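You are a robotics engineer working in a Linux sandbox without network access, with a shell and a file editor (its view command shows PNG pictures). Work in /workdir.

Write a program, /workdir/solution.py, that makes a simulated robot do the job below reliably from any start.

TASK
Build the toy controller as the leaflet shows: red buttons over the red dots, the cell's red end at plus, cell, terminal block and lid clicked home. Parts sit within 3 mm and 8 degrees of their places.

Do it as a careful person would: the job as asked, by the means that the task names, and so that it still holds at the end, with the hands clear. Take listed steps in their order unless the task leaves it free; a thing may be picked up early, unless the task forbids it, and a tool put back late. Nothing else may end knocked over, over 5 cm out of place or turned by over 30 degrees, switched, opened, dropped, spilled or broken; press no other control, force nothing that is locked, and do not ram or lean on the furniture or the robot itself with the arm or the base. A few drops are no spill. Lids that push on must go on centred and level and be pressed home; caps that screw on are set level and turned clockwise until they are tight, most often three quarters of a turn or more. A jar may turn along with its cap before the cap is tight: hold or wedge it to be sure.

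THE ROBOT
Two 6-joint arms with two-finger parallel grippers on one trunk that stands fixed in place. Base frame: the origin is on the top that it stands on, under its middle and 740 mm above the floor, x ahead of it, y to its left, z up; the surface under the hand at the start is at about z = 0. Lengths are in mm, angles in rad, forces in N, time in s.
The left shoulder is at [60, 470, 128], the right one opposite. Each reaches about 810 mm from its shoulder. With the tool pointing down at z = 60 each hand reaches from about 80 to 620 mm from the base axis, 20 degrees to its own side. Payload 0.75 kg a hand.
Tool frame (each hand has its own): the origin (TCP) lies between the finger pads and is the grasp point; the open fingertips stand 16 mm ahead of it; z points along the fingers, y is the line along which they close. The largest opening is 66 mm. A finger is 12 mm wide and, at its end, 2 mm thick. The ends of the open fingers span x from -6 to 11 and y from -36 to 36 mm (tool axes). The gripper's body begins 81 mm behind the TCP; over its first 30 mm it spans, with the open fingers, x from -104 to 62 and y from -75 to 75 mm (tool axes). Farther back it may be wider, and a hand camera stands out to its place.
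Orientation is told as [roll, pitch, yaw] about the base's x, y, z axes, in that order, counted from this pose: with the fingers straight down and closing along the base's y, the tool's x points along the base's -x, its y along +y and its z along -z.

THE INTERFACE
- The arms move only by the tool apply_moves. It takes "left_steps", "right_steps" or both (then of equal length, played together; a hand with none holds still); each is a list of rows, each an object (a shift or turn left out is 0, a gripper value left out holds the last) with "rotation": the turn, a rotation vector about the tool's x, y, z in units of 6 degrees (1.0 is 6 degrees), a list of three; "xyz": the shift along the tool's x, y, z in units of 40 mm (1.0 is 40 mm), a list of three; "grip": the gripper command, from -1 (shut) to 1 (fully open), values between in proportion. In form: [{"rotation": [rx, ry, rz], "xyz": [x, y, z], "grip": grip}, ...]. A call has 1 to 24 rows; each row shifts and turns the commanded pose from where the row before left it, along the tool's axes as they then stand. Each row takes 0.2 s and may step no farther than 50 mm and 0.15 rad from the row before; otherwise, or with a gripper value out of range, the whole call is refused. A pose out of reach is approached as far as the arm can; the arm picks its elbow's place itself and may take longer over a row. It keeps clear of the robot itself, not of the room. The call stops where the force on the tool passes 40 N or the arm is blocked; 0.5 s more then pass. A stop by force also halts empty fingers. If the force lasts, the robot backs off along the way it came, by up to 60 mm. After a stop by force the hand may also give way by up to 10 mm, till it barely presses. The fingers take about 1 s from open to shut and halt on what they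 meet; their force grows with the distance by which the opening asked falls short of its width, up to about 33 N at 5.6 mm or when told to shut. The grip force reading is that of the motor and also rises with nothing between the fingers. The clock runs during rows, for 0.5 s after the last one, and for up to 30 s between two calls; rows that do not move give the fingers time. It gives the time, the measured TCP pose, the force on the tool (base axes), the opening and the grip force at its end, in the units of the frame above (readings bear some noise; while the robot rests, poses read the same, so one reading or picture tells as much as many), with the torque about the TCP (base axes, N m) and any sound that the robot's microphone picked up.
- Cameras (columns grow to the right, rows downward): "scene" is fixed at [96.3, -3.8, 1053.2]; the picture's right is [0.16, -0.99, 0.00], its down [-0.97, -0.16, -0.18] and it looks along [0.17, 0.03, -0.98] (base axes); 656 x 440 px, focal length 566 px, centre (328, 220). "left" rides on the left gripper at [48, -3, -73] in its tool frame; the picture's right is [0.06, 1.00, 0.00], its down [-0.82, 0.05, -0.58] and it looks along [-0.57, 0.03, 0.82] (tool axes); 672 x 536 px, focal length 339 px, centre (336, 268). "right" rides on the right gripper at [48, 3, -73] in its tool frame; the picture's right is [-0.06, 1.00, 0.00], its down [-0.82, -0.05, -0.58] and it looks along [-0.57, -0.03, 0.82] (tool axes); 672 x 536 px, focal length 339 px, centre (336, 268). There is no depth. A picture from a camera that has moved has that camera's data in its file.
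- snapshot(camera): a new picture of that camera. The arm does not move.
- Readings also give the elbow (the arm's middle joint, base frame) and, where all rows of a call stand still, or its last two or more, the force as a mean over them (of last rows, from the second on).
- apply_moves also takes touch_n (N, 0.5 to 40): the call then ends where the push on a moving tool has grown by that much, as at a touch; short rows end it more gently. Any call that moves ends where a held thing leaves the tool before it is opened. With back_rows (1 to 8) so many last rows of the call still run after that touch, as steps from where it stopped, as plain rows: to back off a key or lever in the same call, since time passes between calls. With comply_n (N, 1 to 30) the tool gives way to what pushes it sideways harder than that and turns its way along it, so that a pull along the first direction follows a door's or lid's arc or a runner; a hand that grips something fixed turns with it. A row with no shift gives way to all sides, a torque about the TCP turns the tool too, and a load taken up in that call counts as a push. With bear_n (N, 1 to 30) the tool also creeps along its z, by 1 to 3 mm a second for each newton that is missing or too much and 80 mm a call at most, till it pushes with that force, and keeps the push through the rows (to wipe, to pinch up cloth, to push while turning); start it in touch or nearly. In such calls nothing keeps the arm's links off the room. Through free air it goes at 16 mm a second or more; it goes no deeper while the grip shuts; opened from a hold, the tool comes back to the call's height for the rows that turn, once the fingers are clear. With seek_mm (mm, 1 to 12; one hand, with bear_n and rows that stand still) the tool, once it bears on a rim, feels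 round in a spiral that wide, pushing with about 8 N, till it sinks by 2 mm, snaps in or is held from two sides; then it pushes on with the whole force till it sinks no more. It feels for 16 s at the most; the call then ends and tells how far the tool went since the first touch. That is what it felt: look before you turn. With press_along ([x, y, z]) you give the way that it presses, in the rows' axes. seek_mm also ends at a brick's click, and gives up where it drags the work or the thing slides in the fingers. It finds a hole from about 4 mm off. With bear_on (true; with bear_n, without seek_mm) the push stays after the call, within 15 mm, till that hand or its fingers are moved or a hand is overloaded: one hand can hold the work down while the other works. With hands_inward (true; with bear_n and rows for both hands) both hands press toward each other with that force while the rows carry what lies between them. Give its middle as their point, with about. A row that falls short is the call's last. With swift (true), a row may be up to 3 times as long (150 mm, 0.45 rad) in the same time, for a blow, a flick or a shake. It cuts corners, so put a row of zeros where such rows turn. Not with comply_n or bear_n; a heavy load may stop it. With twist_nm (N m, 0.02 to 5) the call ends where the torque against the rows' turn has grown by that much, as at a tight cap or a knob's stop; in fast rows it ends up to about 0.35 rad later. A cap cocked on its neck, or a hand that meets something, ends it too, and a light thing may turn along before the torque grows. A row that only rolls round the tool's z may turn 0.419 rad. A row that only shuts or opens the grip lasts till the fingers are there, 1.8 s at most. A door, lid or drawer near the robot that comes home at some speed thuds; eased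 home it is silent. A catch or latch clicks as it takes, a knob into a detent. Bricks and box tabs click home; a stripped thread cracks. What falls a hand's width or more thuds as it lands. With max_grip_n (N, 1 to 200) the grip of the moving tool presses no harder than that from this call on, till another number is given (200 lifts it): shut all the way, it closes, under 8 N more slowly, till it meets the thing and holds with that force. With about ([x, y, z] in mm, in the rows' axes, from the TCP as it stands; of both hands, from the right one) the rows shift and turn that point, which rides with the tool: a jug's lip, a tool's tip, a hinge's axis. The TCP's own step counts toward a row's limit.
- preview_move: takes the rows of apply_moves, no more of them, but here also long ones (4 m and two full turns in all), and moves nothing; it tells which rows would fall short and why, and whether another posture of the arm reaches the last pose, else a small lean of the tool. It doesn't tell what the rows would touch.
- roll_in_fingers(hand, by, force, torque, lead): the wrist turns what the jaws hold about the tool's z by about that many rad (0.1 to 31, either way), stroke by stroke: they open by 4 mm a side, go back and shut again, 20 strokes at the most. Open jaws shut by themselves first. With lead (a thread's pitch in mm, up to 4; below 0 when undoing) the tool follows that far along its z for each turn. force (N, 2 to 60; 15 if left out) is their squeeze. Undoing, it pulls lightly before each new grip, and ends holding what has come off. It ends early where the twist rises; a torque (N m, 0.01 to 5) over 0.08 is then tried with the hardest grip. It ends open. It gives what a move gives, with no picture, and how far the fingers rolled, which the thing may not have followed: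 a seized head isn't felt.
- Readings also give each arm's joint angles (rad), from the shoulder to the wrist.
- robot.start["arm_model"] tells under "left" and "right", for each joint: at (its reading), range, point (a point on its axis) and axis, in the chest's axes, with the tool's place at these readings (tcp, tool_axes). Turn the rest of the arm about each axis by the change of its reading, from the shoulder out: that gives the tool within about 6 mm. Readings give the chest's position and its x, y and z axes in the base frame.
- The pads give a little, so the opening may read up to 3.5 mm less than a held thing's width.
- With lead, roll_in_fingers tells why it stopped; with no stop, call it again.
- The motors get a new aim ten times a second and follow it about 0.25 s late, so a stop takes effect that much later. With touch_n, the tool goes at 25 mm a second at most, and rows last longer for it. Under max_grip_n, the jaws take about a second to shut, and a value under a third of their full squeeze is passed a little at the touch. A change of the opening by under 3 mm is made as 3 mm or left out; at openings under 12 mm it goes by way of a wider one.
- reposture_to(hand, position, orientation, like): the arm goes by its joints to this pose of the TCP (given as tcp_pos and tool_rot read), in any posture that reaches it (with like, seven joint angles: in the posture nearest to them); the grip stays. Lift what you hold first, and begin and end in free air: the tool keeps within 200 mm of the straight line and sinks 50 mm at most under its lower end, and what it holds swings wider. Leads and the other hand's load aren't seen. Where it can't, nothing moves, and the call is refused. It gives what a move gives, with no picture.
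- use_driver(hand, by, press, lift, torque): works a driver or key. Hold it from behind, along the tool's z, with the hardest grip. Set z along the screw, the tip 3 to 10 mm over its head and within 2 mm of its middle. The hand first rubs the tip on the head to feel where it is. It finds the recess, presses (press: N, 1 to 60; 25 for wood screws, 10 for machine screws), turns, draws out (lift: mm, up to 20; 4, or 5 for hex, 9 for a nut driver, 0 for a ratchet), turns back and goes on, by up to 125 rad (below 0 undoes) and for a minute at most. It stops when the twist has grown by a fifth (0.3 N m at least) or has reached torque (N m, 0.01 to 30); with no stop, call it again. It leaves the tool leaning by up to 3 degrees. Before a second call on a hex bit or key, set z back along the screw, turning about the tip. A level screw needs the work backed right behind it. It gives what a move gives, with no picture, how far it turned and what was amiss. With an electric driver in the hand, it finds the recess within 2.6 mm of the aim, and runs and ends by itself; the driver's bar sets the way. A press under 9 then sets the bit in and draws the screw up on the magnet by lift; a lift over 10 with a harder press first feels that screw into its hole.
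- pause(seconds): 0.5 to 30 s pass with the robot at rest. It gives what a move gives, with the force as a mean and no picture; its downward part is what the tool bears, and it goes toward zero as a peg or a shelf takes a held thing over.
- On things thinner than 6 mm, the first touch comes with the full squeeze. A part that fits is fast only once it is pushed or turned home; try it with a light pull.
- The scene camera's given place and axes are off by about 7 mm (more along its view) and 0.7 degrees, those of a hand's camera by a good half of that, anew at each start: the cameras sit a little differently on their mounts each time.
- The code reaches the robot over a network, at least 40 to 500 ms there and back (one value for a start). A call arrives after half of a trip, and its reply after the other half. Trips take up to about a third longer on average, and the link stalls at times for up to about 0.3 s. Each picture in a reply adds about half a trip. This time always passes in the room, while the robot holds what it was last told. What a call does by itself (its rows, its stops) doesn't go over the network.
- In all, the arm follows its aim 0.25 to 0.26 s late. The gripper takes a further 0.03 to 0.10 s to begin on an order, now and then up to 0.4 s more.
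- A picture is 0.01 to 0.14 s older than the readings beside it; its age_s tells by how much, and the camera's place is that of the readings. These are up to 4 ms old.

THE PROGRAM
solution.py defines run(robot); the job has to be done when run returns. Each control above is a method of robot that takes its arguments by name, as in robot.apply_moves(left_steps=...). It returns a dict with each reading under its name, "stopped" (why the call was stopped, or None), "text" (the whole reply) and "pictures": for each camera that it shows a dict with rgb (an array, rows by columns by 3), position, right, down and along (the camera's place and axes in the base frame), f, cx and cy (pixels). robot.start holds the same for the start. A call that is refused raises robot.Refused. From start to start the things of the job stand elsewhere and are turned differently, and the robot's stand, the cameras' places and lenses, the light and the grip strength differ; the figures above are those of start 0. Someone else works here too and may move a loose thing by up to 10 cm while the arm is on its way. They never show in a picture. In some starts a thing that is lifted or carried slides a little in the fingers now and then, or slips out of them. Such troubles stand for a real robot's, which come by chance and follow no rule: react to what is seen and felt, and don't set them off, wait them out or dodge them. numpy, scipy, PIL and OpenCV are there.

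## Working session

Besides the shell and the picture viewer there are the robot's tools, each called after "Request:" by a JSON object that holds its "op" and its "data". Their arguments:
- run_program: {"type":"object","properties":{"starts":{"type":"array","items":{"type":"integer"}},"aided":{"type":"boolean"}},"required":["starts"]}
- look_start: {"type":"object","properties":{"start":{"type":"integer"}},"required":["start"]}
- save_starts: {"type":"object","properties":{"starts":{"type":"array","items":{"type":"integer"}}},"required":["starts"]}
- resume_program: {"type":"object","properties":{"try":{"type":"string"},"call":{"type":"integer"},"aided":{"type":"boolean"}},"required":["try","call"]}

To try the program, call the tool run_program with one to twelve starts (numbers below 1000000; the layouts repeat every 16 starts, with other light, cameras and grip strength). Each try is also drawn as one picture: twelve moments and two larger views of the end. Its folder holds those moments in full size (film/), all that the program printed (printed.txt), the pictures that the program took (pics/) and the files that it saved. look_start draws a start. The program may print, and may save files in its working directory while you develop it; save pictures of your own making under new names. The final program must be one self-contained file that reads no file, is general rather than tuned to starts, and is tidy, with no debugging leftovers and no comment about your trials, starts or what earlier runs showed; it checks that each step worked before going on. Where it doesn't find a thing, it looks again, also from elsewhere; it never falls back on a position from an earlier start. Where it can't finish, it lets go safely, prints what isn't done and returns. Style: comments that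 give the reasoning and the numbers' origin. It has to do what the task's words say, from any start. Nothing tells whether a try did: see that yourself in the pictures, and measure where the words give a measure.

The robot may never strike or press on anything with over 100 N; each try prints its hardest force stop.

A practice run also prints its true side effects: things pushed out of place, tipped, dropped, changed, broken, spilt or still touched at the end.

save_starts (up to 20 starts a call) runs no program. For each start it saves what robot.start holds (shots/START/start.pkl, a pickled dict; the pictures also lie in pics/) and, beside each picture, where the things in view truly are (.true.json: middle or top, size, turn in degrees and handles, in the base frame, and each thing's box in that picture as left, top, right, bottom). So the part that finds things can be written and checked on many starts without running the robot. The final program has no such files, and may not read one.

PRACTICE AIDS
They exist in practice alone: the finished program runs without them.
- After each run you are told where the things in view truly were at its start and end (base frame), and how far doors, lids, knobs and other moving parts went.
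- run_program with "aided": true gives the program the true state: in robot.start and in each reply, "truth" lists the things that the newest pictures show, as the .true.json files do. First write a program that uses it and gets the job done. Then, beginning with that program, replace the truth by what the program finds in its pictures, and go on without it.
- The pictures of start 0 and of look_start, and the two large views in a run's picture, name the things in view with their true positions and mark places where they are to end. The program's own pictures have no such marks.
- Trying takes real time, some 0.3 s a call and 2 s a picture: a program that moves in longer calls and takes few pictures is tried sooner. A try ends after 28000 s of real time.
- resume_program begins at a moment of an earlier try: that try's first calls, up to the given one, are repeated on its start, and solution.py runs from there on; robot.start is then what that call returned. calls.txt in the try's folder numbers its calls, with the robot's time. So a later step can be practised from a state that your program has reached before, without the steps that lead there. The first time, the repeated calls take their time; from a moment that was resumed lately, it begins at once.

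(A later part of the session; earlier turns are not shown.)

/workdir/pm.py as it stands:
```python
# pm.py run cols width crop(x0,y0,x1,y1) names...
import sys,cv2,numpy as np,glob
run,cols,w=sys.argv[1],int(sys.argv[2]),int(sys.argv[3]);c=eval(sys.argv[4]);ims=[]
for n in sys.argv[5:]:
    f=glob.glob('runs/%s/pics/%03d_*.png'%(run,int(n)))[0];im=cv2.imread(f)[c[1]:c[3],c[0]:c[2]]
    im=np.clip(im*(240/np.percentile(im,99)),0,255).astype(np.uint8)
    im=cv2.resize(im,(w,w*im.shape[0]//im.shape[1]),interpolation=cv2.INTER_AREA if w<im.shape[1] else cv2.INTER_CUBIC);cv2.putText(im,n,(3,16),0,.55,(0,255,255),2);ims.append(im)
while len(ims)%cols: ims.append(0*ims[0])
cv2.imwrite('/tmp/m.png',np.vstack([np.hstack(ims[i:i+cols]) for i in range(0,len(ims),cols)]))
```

View /tmp/m1.png

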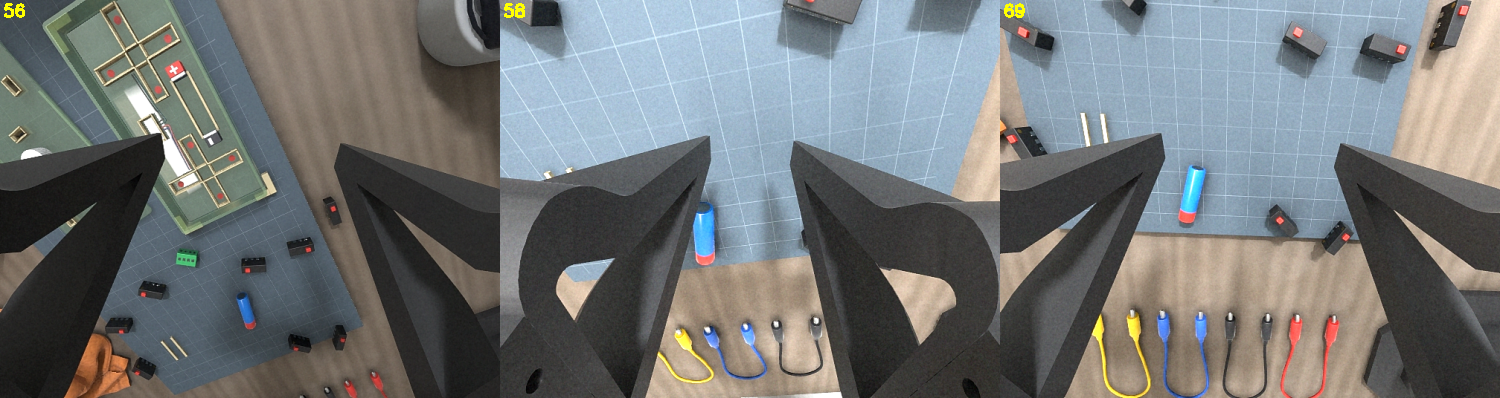

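```bash
cd /workdir && sed -n 835,1215p solution.py
```

```text
        self.failures = []      # (arm, tool pose) of each attempt on it that failed
        self.inspections = 0
        self.clicked, self.presses = False, 0

    @property
    def on_the_work(self):
        return (abs(self.where[:2, 3]) < [102, 48]).all()

    def best_views(self, *more):
        """Up to three of its views: the nearest, then those that add most by their direction."""
        views = self.views + list(more)
        lines = np.array([view.camera[:3, 3] for view in views]).reshape(-1, 3) - self.where[:3, 3]
        novelty, chosen = np.ones(len(views)), []
        for _ in range(min(3, len(views))):
            k = np.argmax(novelty / norm(lines))
            chosen.append(views[k])
            novelty = np.minimum(novelty, norm(unit(lines) - unit(lines[k])))
        return chosen

    def wanted_sight(self):
        """A direction in which the part should yet be seen before its pose is trusted, or None."""
        if self.kind is LID or self.inspections >= 3:
            return None
        lines = np.array([view.camera[:3, 3] for view in self.views]).reshape(-1, 3) - self.where[:3, 3]
        top = self.where[:3, 2]
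        # Only its screws tell which way up the terminal block lies, so its top or foot must be seen from near by.
        if self.kind is TERMINAL and not (abs(lines @ top) / norm(lines) ** 2 > 0.5 / 210).any():
            return -unit(top * np.sign(top[2] + 0.3) * (-1) ** self.inspections * [1, 1, 0] + UP)
        if len(lines) < 2 or self.merit < 0.7:
            sights = np.array([rz(k + 0.4 * self.inspections) @ [0.57, 0, -0.82] for k in range(6)])
            return sights[np.argmin((-unit(lines) @ sights.T).max(0, initial=-1))]
        return None

    def grudge(self, arms):
        """cost[arm, grasp] for being like a grasp that has failed on this part."""
        tools = self.where @ GRASPS[self.kind].tools
        cost = np.full((len(arms), len(tools)), 0.5 * len(self.failures))
        for arm, tool in self.failures:
            cost[arms.index(arm)] += 0.6 * (norm(tools[:, :3, :3] - tool[:3, :3], (1, 2)) < 0.4)
        return cost


# ----------------------------------------------------------------------------- heights

# The table stands in a corner: the walls are 680 mm or more to the left of the housing, and 450 behind it.
SIDE_WALL = 680
MAP_LOW, MAP_SIZE = np.array([-660, -380]), np.array([1320, 840])      # 1 mm a cell


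def stamp(heights, faces, where=np.eye(4)):
    """Raises the height map to the top of a shape."""
    for corners, normal, _ in moved(faces, where):
        if normal[2] > 0.05:
            cells = np.round((corners[:, :2] - MAP_LOW) * 16).astype(np.int32)
            low, high = np.maximum(cells.min(0) // 16 - 1, 0), cells.max(0) // 16 + 3
            patch = heights[low[1]:high[1], low[0]:high[0]]
            if patch.size:
                face = cv2.fillConvexPoly(np.zeros_like(patch), cells - 16 * low, float(corners[:, 2].max()), shift=4)
                np.maximum(patch, face, out=patch)
    return heights


def height_at(heights, points):
    x, y = (np.clip((points[..., k] + (0.5 - MAP_LOW[k])).astype(np.int32), 0, MAP_SIZE[k] - 1) for k in (0, 1))
    return heights[y, x]


def widen(heights, by):
    return cv2.dilate(heights, cv2.getStructuringElement(cv2.MORPH_ELLIPSE, (2 * by + 1,) * 2))


COARSE_MAP = np.dstack([*np.meshgrid(*(np.arange(1, n, 3) + low for low, n in zip(MAP_LOW, MAP_SIZE))),
                        np.zeros(MAP_SIZE[::-1] // 3)])
LEAFLET_X = np.array([-90, 395])
GROUND = stamp(np.zeros(MAP_SIZE[::-1], np.float32),
               FIXTURES.faces + WALLS.faces + block(None, span(102), span(48), (MAT_TOP, FLOOR)))


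# ----------------------------------------------------------------------------- finding parts

PITCH = 1.1     # mm a pixel of the templates
NEUTRAL = 127   # evidence is kept in bytes; this value speaks neither for a part nor against it


def template(kind, where, camera, window, scale):
    """Weights that reward the part's colours within its outline and its main colour's absence round it."""
    shades = render(kind.model, inverse(camera) @ where, window, scale)[0]
    weights = kind.weights[shades]
    weights[grow(shades, 2) & (shades == 0), 0] = -0.4
    return weights


def patch_round(kind, view, point, radius):
    """The view's evidence for this kind round a point, with the window and scale that it is cut at."""
    scale = apply(inverse(view.camera), point)[2] / FOCAL / PITCH
    half = int(1.25 * radius / PITCH) + 3
    middle = project(view.camera, point)
    to_picture = np.c_[np.eye(2) / scale, middle - (half - 0.5) / scale - 0.5]
    patch = cv2.warpAffine(view.evidence[kind], to_picture, (2 * half, 2 * half),
                           flags=cv2.INTER_LINEAR | cv2.WARP_INVERSE_MAP, borderValue=(NEUTRAL,) * 4)
    patch = patch.reshape(2 * half, 2 * half, -1).astype(np.float32) / NEUTRAL - 1
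    return patch, (*(middle - half / scale), *(middle + half / scale)), scale


def agreement(kind, where, view):
    """The evidence that the view gives for this pose, and the most that it could give."""
    patch, window, scale = patch_round(kind, view, where[:3, 3], kind.radius)
    weights = template(kind, where, view.camera, window, scale)
    return (weights * patch).sum(), abs(weights * patch).sum() + 1


def merit_of(kind, where, view):
    """From -1 to 1. A true pose gets about 0.8, since edges blur; empty ground gets less than 0."""
    return np.divide(*agreement(kind, where, view))


def misfit(model, where, view, painting="painted"):
    """How unlike the picture the model's painting is (or the bare background, painted in its stead)."""
    shown = imitate(model, where, view, 0.5)
    if shown is None:
        return 2.0
    return np.log(((shown["real"] - shown[painting]) ** 2).sum(-1)[shown["used"]] / 200 + 1).mean()


def guesses(kind, seed, views, rotations, ground, most):
    """The best poses near the seed, of all in which the part, so turned, touches the ground."""
    shifts = np.array(list(itertools.product(np.arange(-12, 13) * 1.3, np.arange(-12, 13) * 1.3, [0])))
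    places = np.empty((len(rotations), len(shifts), 3), np.float32)
    for k, axes in enumerate(rotations):
        outline = (kind.edges @ axes.T).astype(np.float32)
        places[k] = seed + shifts
        places[k, :, 2] = (height_at(ground, places[k, :, None] + outline) - outline[:, 2]).max(1)
    scores = np.zeros(places.shape[:2])
    for view in views:
        _, window, scale = patch_round(kind, view, seed, kind.radius)
        templates = np.array([template(kind, pose(seed, axes), view.camera, window, scale) for axes in rotations])
        patch = patch_round(kind, view, seed, kind.radius + 20)[0]
        slid = np.lib.stride_tricks.sliding_window_view(patch, templates.shape[1:])[:, :, 0]
        maps = np.tensordot(templates, slid, ((1, 2, 3), (2, 3, 4)))
        cells = (project(view.camera, places) - project(view.camera, seed)) * scale + len(slid) // 2
        u, v = np.moveaxis(np.clip(cells.round().astype(int), 0, len(slid) - 1), -1, 0)
        scores += maps[np.arange(len(rotations))[:, None], v, u]
    found = []
    for k in np.argsort(-scores.max(1))[:12 * most]:
        if all(norm(rotvec(rotations[k] @ other[:3, :3].T)) > 0.5 for other in found):
            found.append(pose(places[k, scores[k].argmax()], rotations[k]))
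    return found[:most]


def examine(kind, seed, views, ground):
    """The part that explains these views best round the seed: lying flat, or else leaning on something."""
    def judged(where, handicap):
        evidence, most = np.sum([agreement(kind, where, view) for view in views], 0)
        unlike = np.mean([misfit(kind.model, where, view) for view in views])
        return evidence * np.exp(-0.5 * unlike) * handicap, Part(kind, where, views, evidence / most)

    softens = (2, 2, 1.5, 1, 1, 0)
    results = [judged(fit(kind.model, guess, views, [3, 3, 0.05, 0.002, 0.002, 0.2], softens), 1)
               for guess in guesses(kind, seed, views, kind.resting, ground, 4)]
    # Sunk in its place, the part rests on no ground that the guesses know of.
    results += [judged(fit(kind.model, place.seat, views, [2, 2, 3, 0.1, 0.1, 0.1], (1.5, 1, 1, 0, 0)), 1)
                for place in PLACES if place.kind is kind and norm((place.seat[:3, 3] - seed)[:2]) < 15]
    best = max(results, key=lambda result: result[0])[1]
    uneven = np.ptp(height_at(ground, apply(best.where, 1.4 * kind.edges))) > 2
    if best.merit < (0.9 if uneven else 0.65) and len(views) > 1:
        tumbled = TUMBLED[::1 + 15 * (kind is CELL)]        # the round cell has no turn about its length
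        # A free pose always fits a little better than one that lies flat, hence the handicap.
        results += [judged(fit(kind.model, guess, views, [3, 3, 3, 0.2, 0.2, 0.2], (2,) + softens), 0.94)
                    for guess in guesses(kind, best.where[:3, 3], views[:2], tumbled, ground, 6)]
    return max(results, key=lambda result: result[0])[1]


def blobs(mask, camera, height):
    """Middles and areas (mm2) of a mask's patches, taken to lie at this height."""
    _, _, stats, middles = cv2.connectedComponentsWithStats(mask.astype(np.uint8))
    points = on_plane(camera, middles[1:] + 0.5, height)
    return points, stats[1:, cv2.CC_STAT_AREA] * (apply(inverse(camera), points)[:, 2] / FOCAL) ** 2


def seeds_in(mask, camera, ground):
    """Where parts may lie: just over the ground behind the thickest point of each patch of the mask.

    A patch's middle would not do, since a dark part runs together with the shadow along the mat's edge.
    """
    mask = cv2.morphologyEx(mask.view(np.uint8), cv2.MORPH_OPEN, np.ones((4, 4)))
    _, labels, stats, _ = cv2.connectedComponentsWithStats(mask)
    thickness = blur(mask.astype(np.float32), 5 * FOCAL / max(camera[2, 3], 100))
    seeds = []
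    for k in np.nonzero(stats[1:, cv2.CC_STAT_AREA] > 40)[0] + 1:
        pixel = np.unravel_index(np.argmax(thickness * (labels == k)), mask.shape)[::-1]
        line = on_plane(camera, [pixel], np.arange(60, 4, -1.0)[:, None])
        point = line[np.argmax(line[:, 2] <= height_at(ground, line) + 7)]
        # The smallest face of any part has about 100 mm2.
        if 70 < stats[k, cv2.CC_STAT_AREA] * (apply(inverse(camera), point)[2] / FOCAL) ** 2 < 3000:
            seeds.append(point)
    return seeds


class Scene:
    """What is known of the table: the parts, and how high things stand on it."""

    def __init__(self):
        self.parts = []
        self.missed = []        # (kind, spot) where a part was last known before it went missing
        self.base = NOMINAL_BASE
        self.cloth_votes, self.leaflet_feet = np.zeros((2, *COARSE_MAP.shape[:2])), []

    def note_surroundings(self, view):
        """Off the mat stand a leaflet (white) and cloths (orange, yellow); both are to be kept clear of."""
        seen = view.shows(COARSE_MAP) & (norm(COARSE_MAP - view.camera[:3, 3]) < 420)
        u, v = project(view.camera, COARSE_MAP[seen]).astype(int).T
        self.cloth_votes[:, seen] += [view.likeness["cloth"][v, u] > 0, view.likeness["cloth"][v, u] <= 0]
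        white = np.zeros(seen.shape, np.uint8)
        white[seen] = (view.likeness["white"][v, u] > 0) & (COARSE_MAP[seen, 1] > MAT_Y[1] + 8)
        first = white.argmax(0)
        # A column's first white cell is the leaflet's foot only if the bare table before it is seen.
        columns = np.nonzero(white.any(0) & seen[first - 3, np.arange(len(first))])[0]
        self.leaflet_feet += [y for x, y, _ in COARSE_MAP[first[columns], columns] if y < 300 and x < LEAFLET_X[1]]

    def far_edge(self, x):
        """Where the open table ends. Till the leaflet is seen, it may stand right behind the mat."""
        if not LEAFLET_X[0] < x < LEAFLET_X[1]:
            return MAT_Y[1] + 90
        return np.percentile(self.leaflet_feet, 25) - 7 if len(self.leaflet_feet) > 30 else MAT_Y[1] + 15

    def surroundings(self):
        """Heights of what stands round the mat. A crumpled cloth is taken to rise steeply from its rim."""
        cloth = (self.cloth_votes[0] > 3 * self.cloth_votes[1]).view(np.uint8)
        cloth = cv2.morphologyEx(cloth, cv2.MORPH_CLOSE, np.ones((7, 7)))
        cloth = cv2.resize(cloth, MAP_SIZE.tolist(), interpolation=cv2.INTER_NEAREST)
        heights = np.clip(1.5 * (cv2.distanceTransform(cloth, cv2.DIST_L2, 3) - 3), 0, 60)
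        # The leaflet is an A3 sheet that leans back by 30 degrees.
        sheet = np.clip(1.75 * (np.arange(MAP_SIZE[1]) + MAP_LOW[1] - self.far_edge(0)), 0, 270)
        behind = slice(*(LEAFLET_X - MAP_LOW[0]))
        heights[:, behind] = np.maximum(heights[:, behind], sheet[:, None])
        heights[:, 0] = heights[-20:] = 600       # the room's walls
        # The camera's post and the arms' feet, with the berth that the robot itself gives them.
        for middle, radius, height in [(np.zeros(3), 50, 400)] + [(shoulder, *size) for shoulder in SHOULDER.values()
                                                                  for size in ((118, 95), (70, 140))]:
            cv2.circle(heights, (apply(self.base, middle)[:2] - MAP_LOW).astype(int).tolist(), radius, height, -1)
        return heights

    def heights(self, but=None):
        heights = np.maximum(GROUND, self.surroundings())
        for part in self.parts:
            if part is not but:
                stamp(heights, part.kind.solid, part.where)
        return heights

    def loose(self, kind):
        return [part for part in self.parts if part.kind is kind and part.place is None]

    def ground(self):
        """Heights of all that a loose part may lie on."""
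        heights = GROUND.copy()
        for part in self.parts:
            if part.place is not None or part.kind is LID:
                stamp(heights, part.kind.solid, part.where)
        return heights

    def weigh(self, view):
        """Gives the view its evidence for each kind; what is fixed or fitted speaks for no loose part."""
        materials = np.array(FIXTURES.materials)
        explained = {colour: (materials == colour)[view.fixtures[0]] for colour in view.likeness}
        view.evidence = {}
        for kind in (LID, CELL, TERMINAL, SWITCH, PAD):
            evidence = np.dstack([np.minimum(view.likeness[colour], ~grow(explained[colour], 2)) * view.usable
                                  for colour in kind.colours])
            view.evidence[kind] = np.round(NEUTRAL * (evidence + 1)).astype(np.uint8)
            if kind is LID:
                for part in self.parts:
                    if part.place is not None or part.kind is LID:
                        for colour in part.kind.colours:
                            explained[colour] |= silhouette(part.kind.model, part.where, view.camera)

    def find_lid(self, view, focus):
        """The lid is see-through; it is found by the pattern of its eight collars."""
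        for lid in self.loose(LID):
            seen = view.shows(apply(lid.where, COLLARS)).sum() * (norm((lid.where - view.camera)[:3, 3]) < 330)
            if seen < 5 and lid is not focus:
                return
            self.parts.remove(lid)
            where = fit(LID.model, lid.where, [view], [3, 3, 1, 0.01, 0.01, 0.05], (3, 2, 2, 1, 1, 0))
            if merit_of(LID, where, view) > 0.4:
                self.parts.append(Part(LID, where, [view]))
                self.parts[-1].failures = lid.failures
                return
            self.missed.append((LID, lid.where[:3, 3]))
        points, areas = blobs(view.likeness["wood"] * view.usable > 0, view.camera, MAT_TOP + LID_HEIGHT + 1)
        points = points[(areas > 40) & (areas < 230) & (points[:, 1] < 290) & (norm(points - view.camera[:3, 3]) < 380)]
        best = 4.3, None        # five collars must agree on the lid's middle
        for yaw in np.arange(-60, 60) * 1.5 * DEG:
            middles = (points[:, None] - COLLARS @ rz(yaw).T).reshape(-1, 3)
            votes = np.exp(-(norm(middles[:, None] - middles) / 4) ** 4).sum(1)
            if len(votes) and votes.max() > best[0]:
                best = votes.max(), pose([*middles[votes.argmax(), :2], MAT_TOP + LID_HEIGHT], rz(yaw))
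        if best[1] is not None:
            where = fit(LID.model, best[1], [view], [3, 3, 0.3, 0.003, 0.003, 0.05])
            if merit_of(LID, where, view) > 0.4:
                self.parts.append(Part(LID, where, [view]))

    def update(self, view, focus=None):
        """Checks the known parts against a new view and looks for others; `focus` is examined afresh."""
        self.weigh(view)
        if not any(part.kind is LID and part.place is not None for part in self.parts):
            self.find_lid(view, focus)
            self.weigh(view)
        self.note_surroundings(view)
        ground = self.ground()
        for kind in (CELL, TERMINAL, SWITCH, PAD):
            self.update_kind(kind, view, ground, focus)
        del view.likeness       # views are kept, and this is most of their bulk

    def update_kind(self, kind, view, ground, focus):
        """Drops the parts that the view belies, and examines whatever colour is then left unexplained."""
        def plain(where):       # beyond 330 mm a pixel is wider than a millimetre
            return norm(where[:3, 3] - view.camera[:3, 3]) < 330 and view.shows(apply(where, kind.edges)).mean() > 0.85

        def worth_a_look(point):
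            if not (abs(point[0]) < 425 and -190 < point[1] < self.far_edge(point[0])):       # cables lie beyond
                return False
            return plain(pose(point + 10 * UP)) or any(norm((old.where[:3, 3] - point)[:2]) < 15 for old in earlier)

        def add(part):
            for old in self.loose(kind) + earlier:
                if norm((old.where - part.where)[:2, 3]) < 9:
                    part.failures, part.on_its_way, part.inspections = old.failures, old.on_its_way, old.inspections
                    if old in self.parts:
                        self.parts.remove(old)
            self.parts.append(part)

        earlier = []
        for part in self.loose(kind):
            if plain(part.where) or part is focus and view.shows(apply(part.where, kind.edges)).mean() > 0.5:
                if merit_of(kind, part.where, view) < 0.7 or part is focus:
                    self.parts.remove(part)
                    earlier.append(part)
                else:
                    part.views = part.best_views(view)
        if kind is PAD:
            for stand in STANDS:
                if plain(stand @ PAD_IN_STAND) and misfit(FULL_STAND, stand, view) < 0.7 * misfit(STAND, stand, view):
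                    add(Part(PAD, stand @ PAD_IN_STAND, [view]))
        left = (view.evidence[kind][..., :1 + (kind is not TERMINAL)] > NEUTRAL).any(-1)
        for part in self.loose(kind):
            left &= ~grow(silhouette(kind.model, part.where, view.camera), 4)
        tried = []
        while True:
            seeds = [old.where[:3, 3] for old in earlier]
            seeds += filter(worth_a_look, seeds_in(left, view.camera, ground))
            seeds = [point for point in seeds if all(norm(point - other) > 3 for other in tried)]
            if not seeds:
                break
            tried.append(seeds[0])
            nearby = [old for old in earlier if norm((old.where[:3, 3] - seeds[0])[:2]) < 22]
            found = []
            for views in [[view] + old.best_views() for old in nearby if old.views][:1] + [[view]]:
                part = examine(kind, seeds[0], views, ground)
                now = merit_of(kind, part.where, view)
                stands_out = misfit(kind.model, part.where, view, "background") - misfit(kind.model, part.where, view)
                if part.merit > 0.5 and stands_out > 0.3:       # a shadow may have the colour, but not the edges
                    found.append((now + 0.2 * (len(views) > 1), part))
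                    if now > 0.6:       # or else it may have been moved since the older views
                        break
            if found:
                add(max(found, key=lambda entry: entry[0])[1])
                left &= ~grow(silhouette(kind.model, self.parts[-1].where, view.camera), 4)
        self.missed += [(kind, old.where[:3, 3]) for old in earlier
                        if all(norm((old.where - part.where)[:2, 3]) > 22 for part in self.loose(kind))]


# ----------------------------------------------------------------------------- one arm

class Trouble(Exception):
    """A step went wrong; the job looks again and takes that step afresh."""


# A picture that makes no sense ends in one of the numerical errors, and is dealt with in the same way.
MISHAPS = Trouble, ValueError, IndexError, np.linalg.LinAlgError, cv2.error
```

```bash
cd /workdir && sed -n 44,58p runs/034_start175213/calls.txt | tr '\n' ';'; echo; cat runs/034_start175213/pics/058_left.json | head -c 700; echo; ls runs/034_start175213/pics | sed -n 40,60p; python3 pm.py 034_start197615 5 320 "(86,60,586,460)" 171 176 193 197 218 225 241 244 251 265 268 270 275 291 298 301 306 310 312 317 334 341 344 349 351
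```

```text
44 97.9 s apply_moves;45 98.6 s snapshot;46 106.2 s apply_moves;47 108.1 s apply_moves;48 109.5 s apply_moves;49 111.1 s apply_moves;50 112.7 s apply_moves;51 114.8 s apply_moves;52 116.9 s apply_moves;53 117.4 s snapshot;54 135.1 s apply_moves;55 135.8 s snapshot;56 141.2 s apply_moves;57 141.8 s snapshot;58 146.7 s apply_moves;
{"position": [317.7, 146.1, 147.9], "right": [-0.9677, 0.2511, 0.0215], "down": [0.213, 0.7691, 0.6027], "along": [0.1348, 0.5878, -0.7978], "f": 339.0, "cx": 336.0, "cy": 268.0, "age_s": 0.046}
048_left.png
050_left.json
050_left.png
053_left.json
053_left.png
056_left.json
056_left.png
058_left.json
058_left.png
069_left.json
069_left.png
072_left.json
072_left.png
074_left.json
074_left.png
080_left.json
080_left.png
084_left.json
084_left.png
087_left.json
087_left.png
```

View /tmp/m.png

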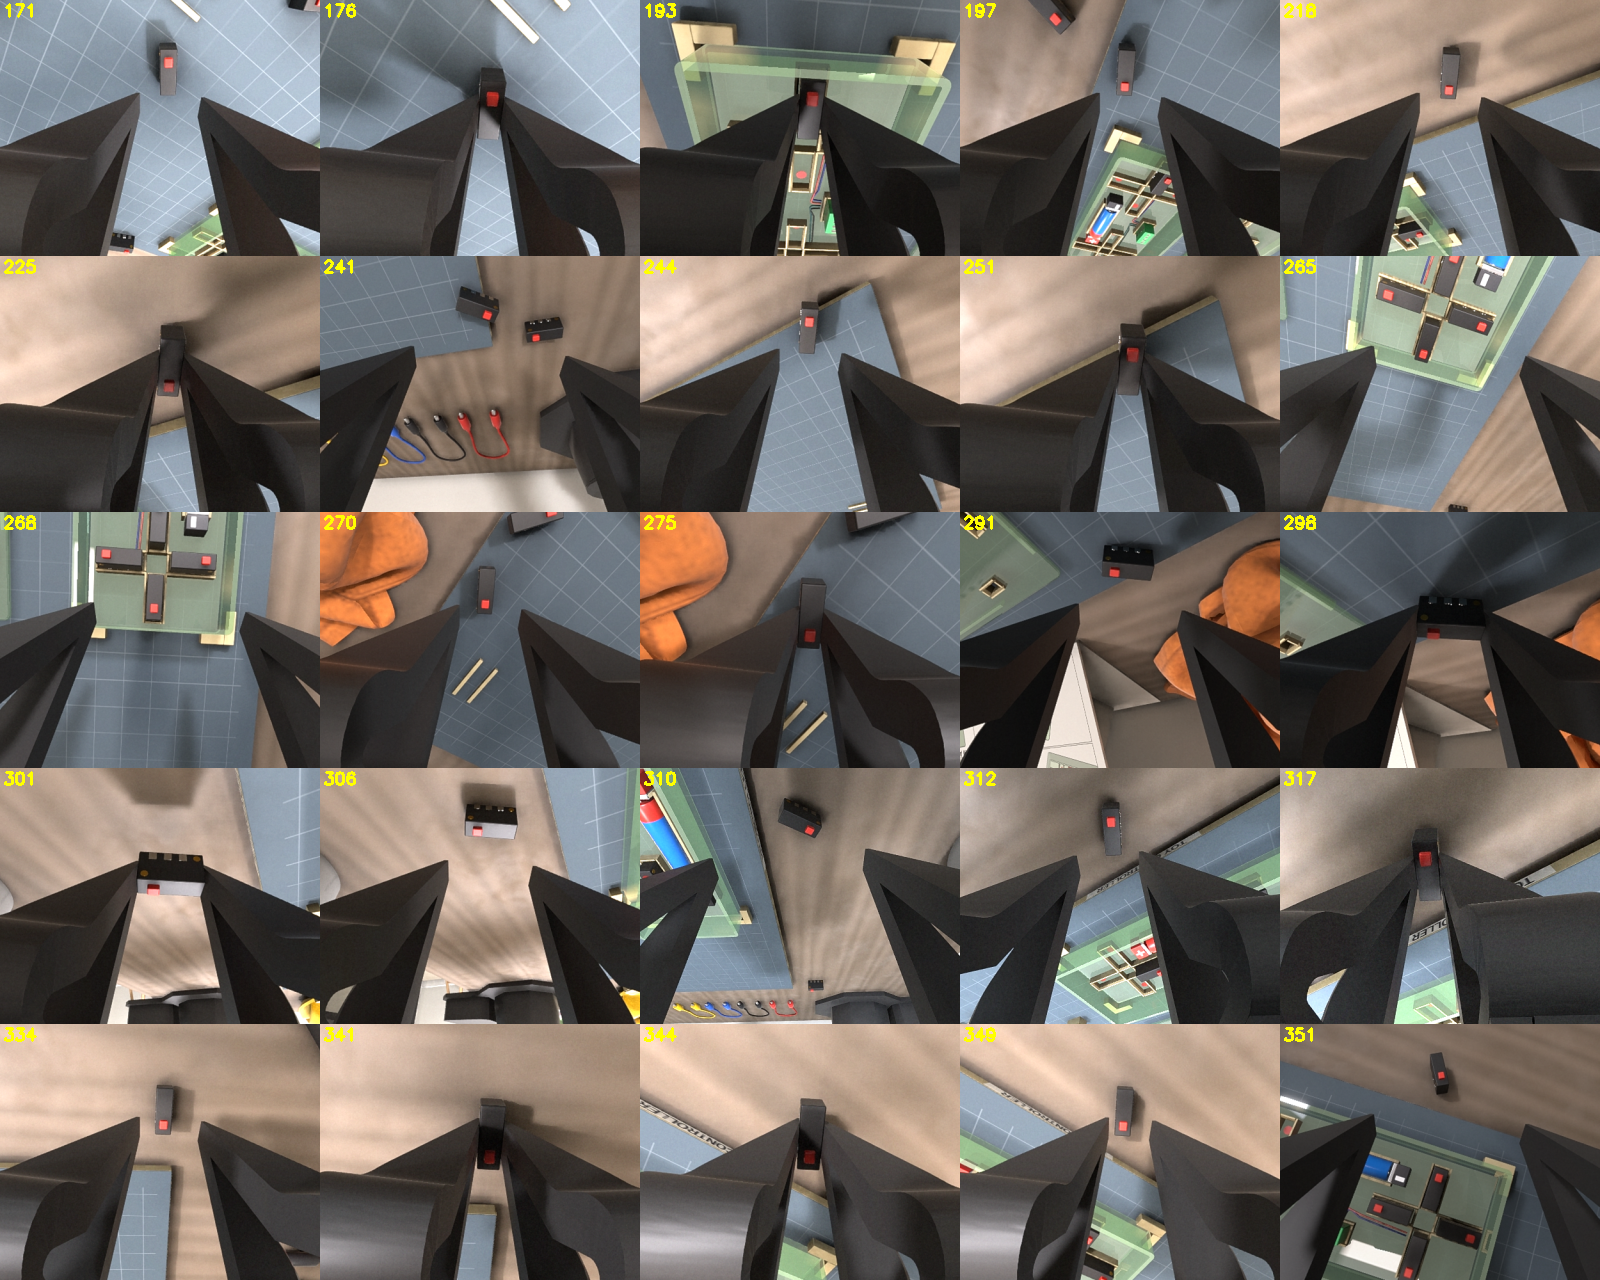

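```bash
cd /workdir && python3 pm.py 034_start197615 6 266 "(86,60,586,460)" 203 206 212 354 360 363 369 374 381 385 387 390 396 400 405 407 409 413 417 419 423 427 429 435; cmp solution.py final_F1.py && cmp solution.py runs/034_start30416/solution.py && cmp solution.py runs/033_start41217/solution.py && echo "same build"; grep -n -E "open\(|pickle|truth|imwrite|np\.load|np\.save" solution.py; grep -n -E "^(import|from) " solution.py
```

```text
same build
5:from those poses each arm learns its own errors. Parts are found by matching renderings of their
12:import contextlib
13:import copy
14:import functools
15:import itertools
17:import cv2
18:import numpy as np
19:from scipy.spatial import ConvexHull
20:from scipy.spatial.transform import Rotation
```

View /tmp/m.png

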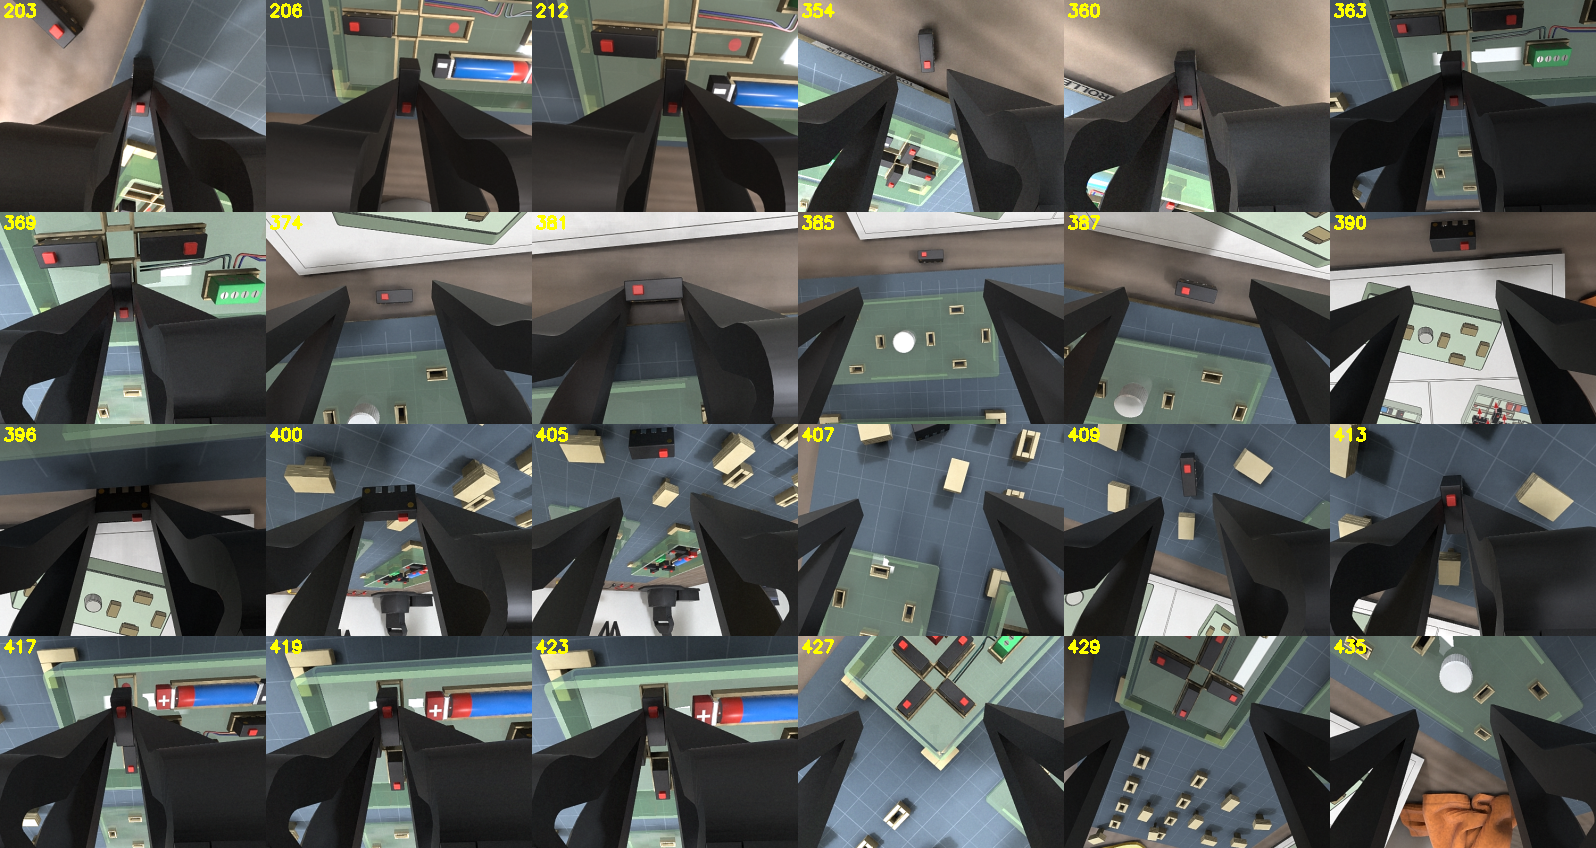

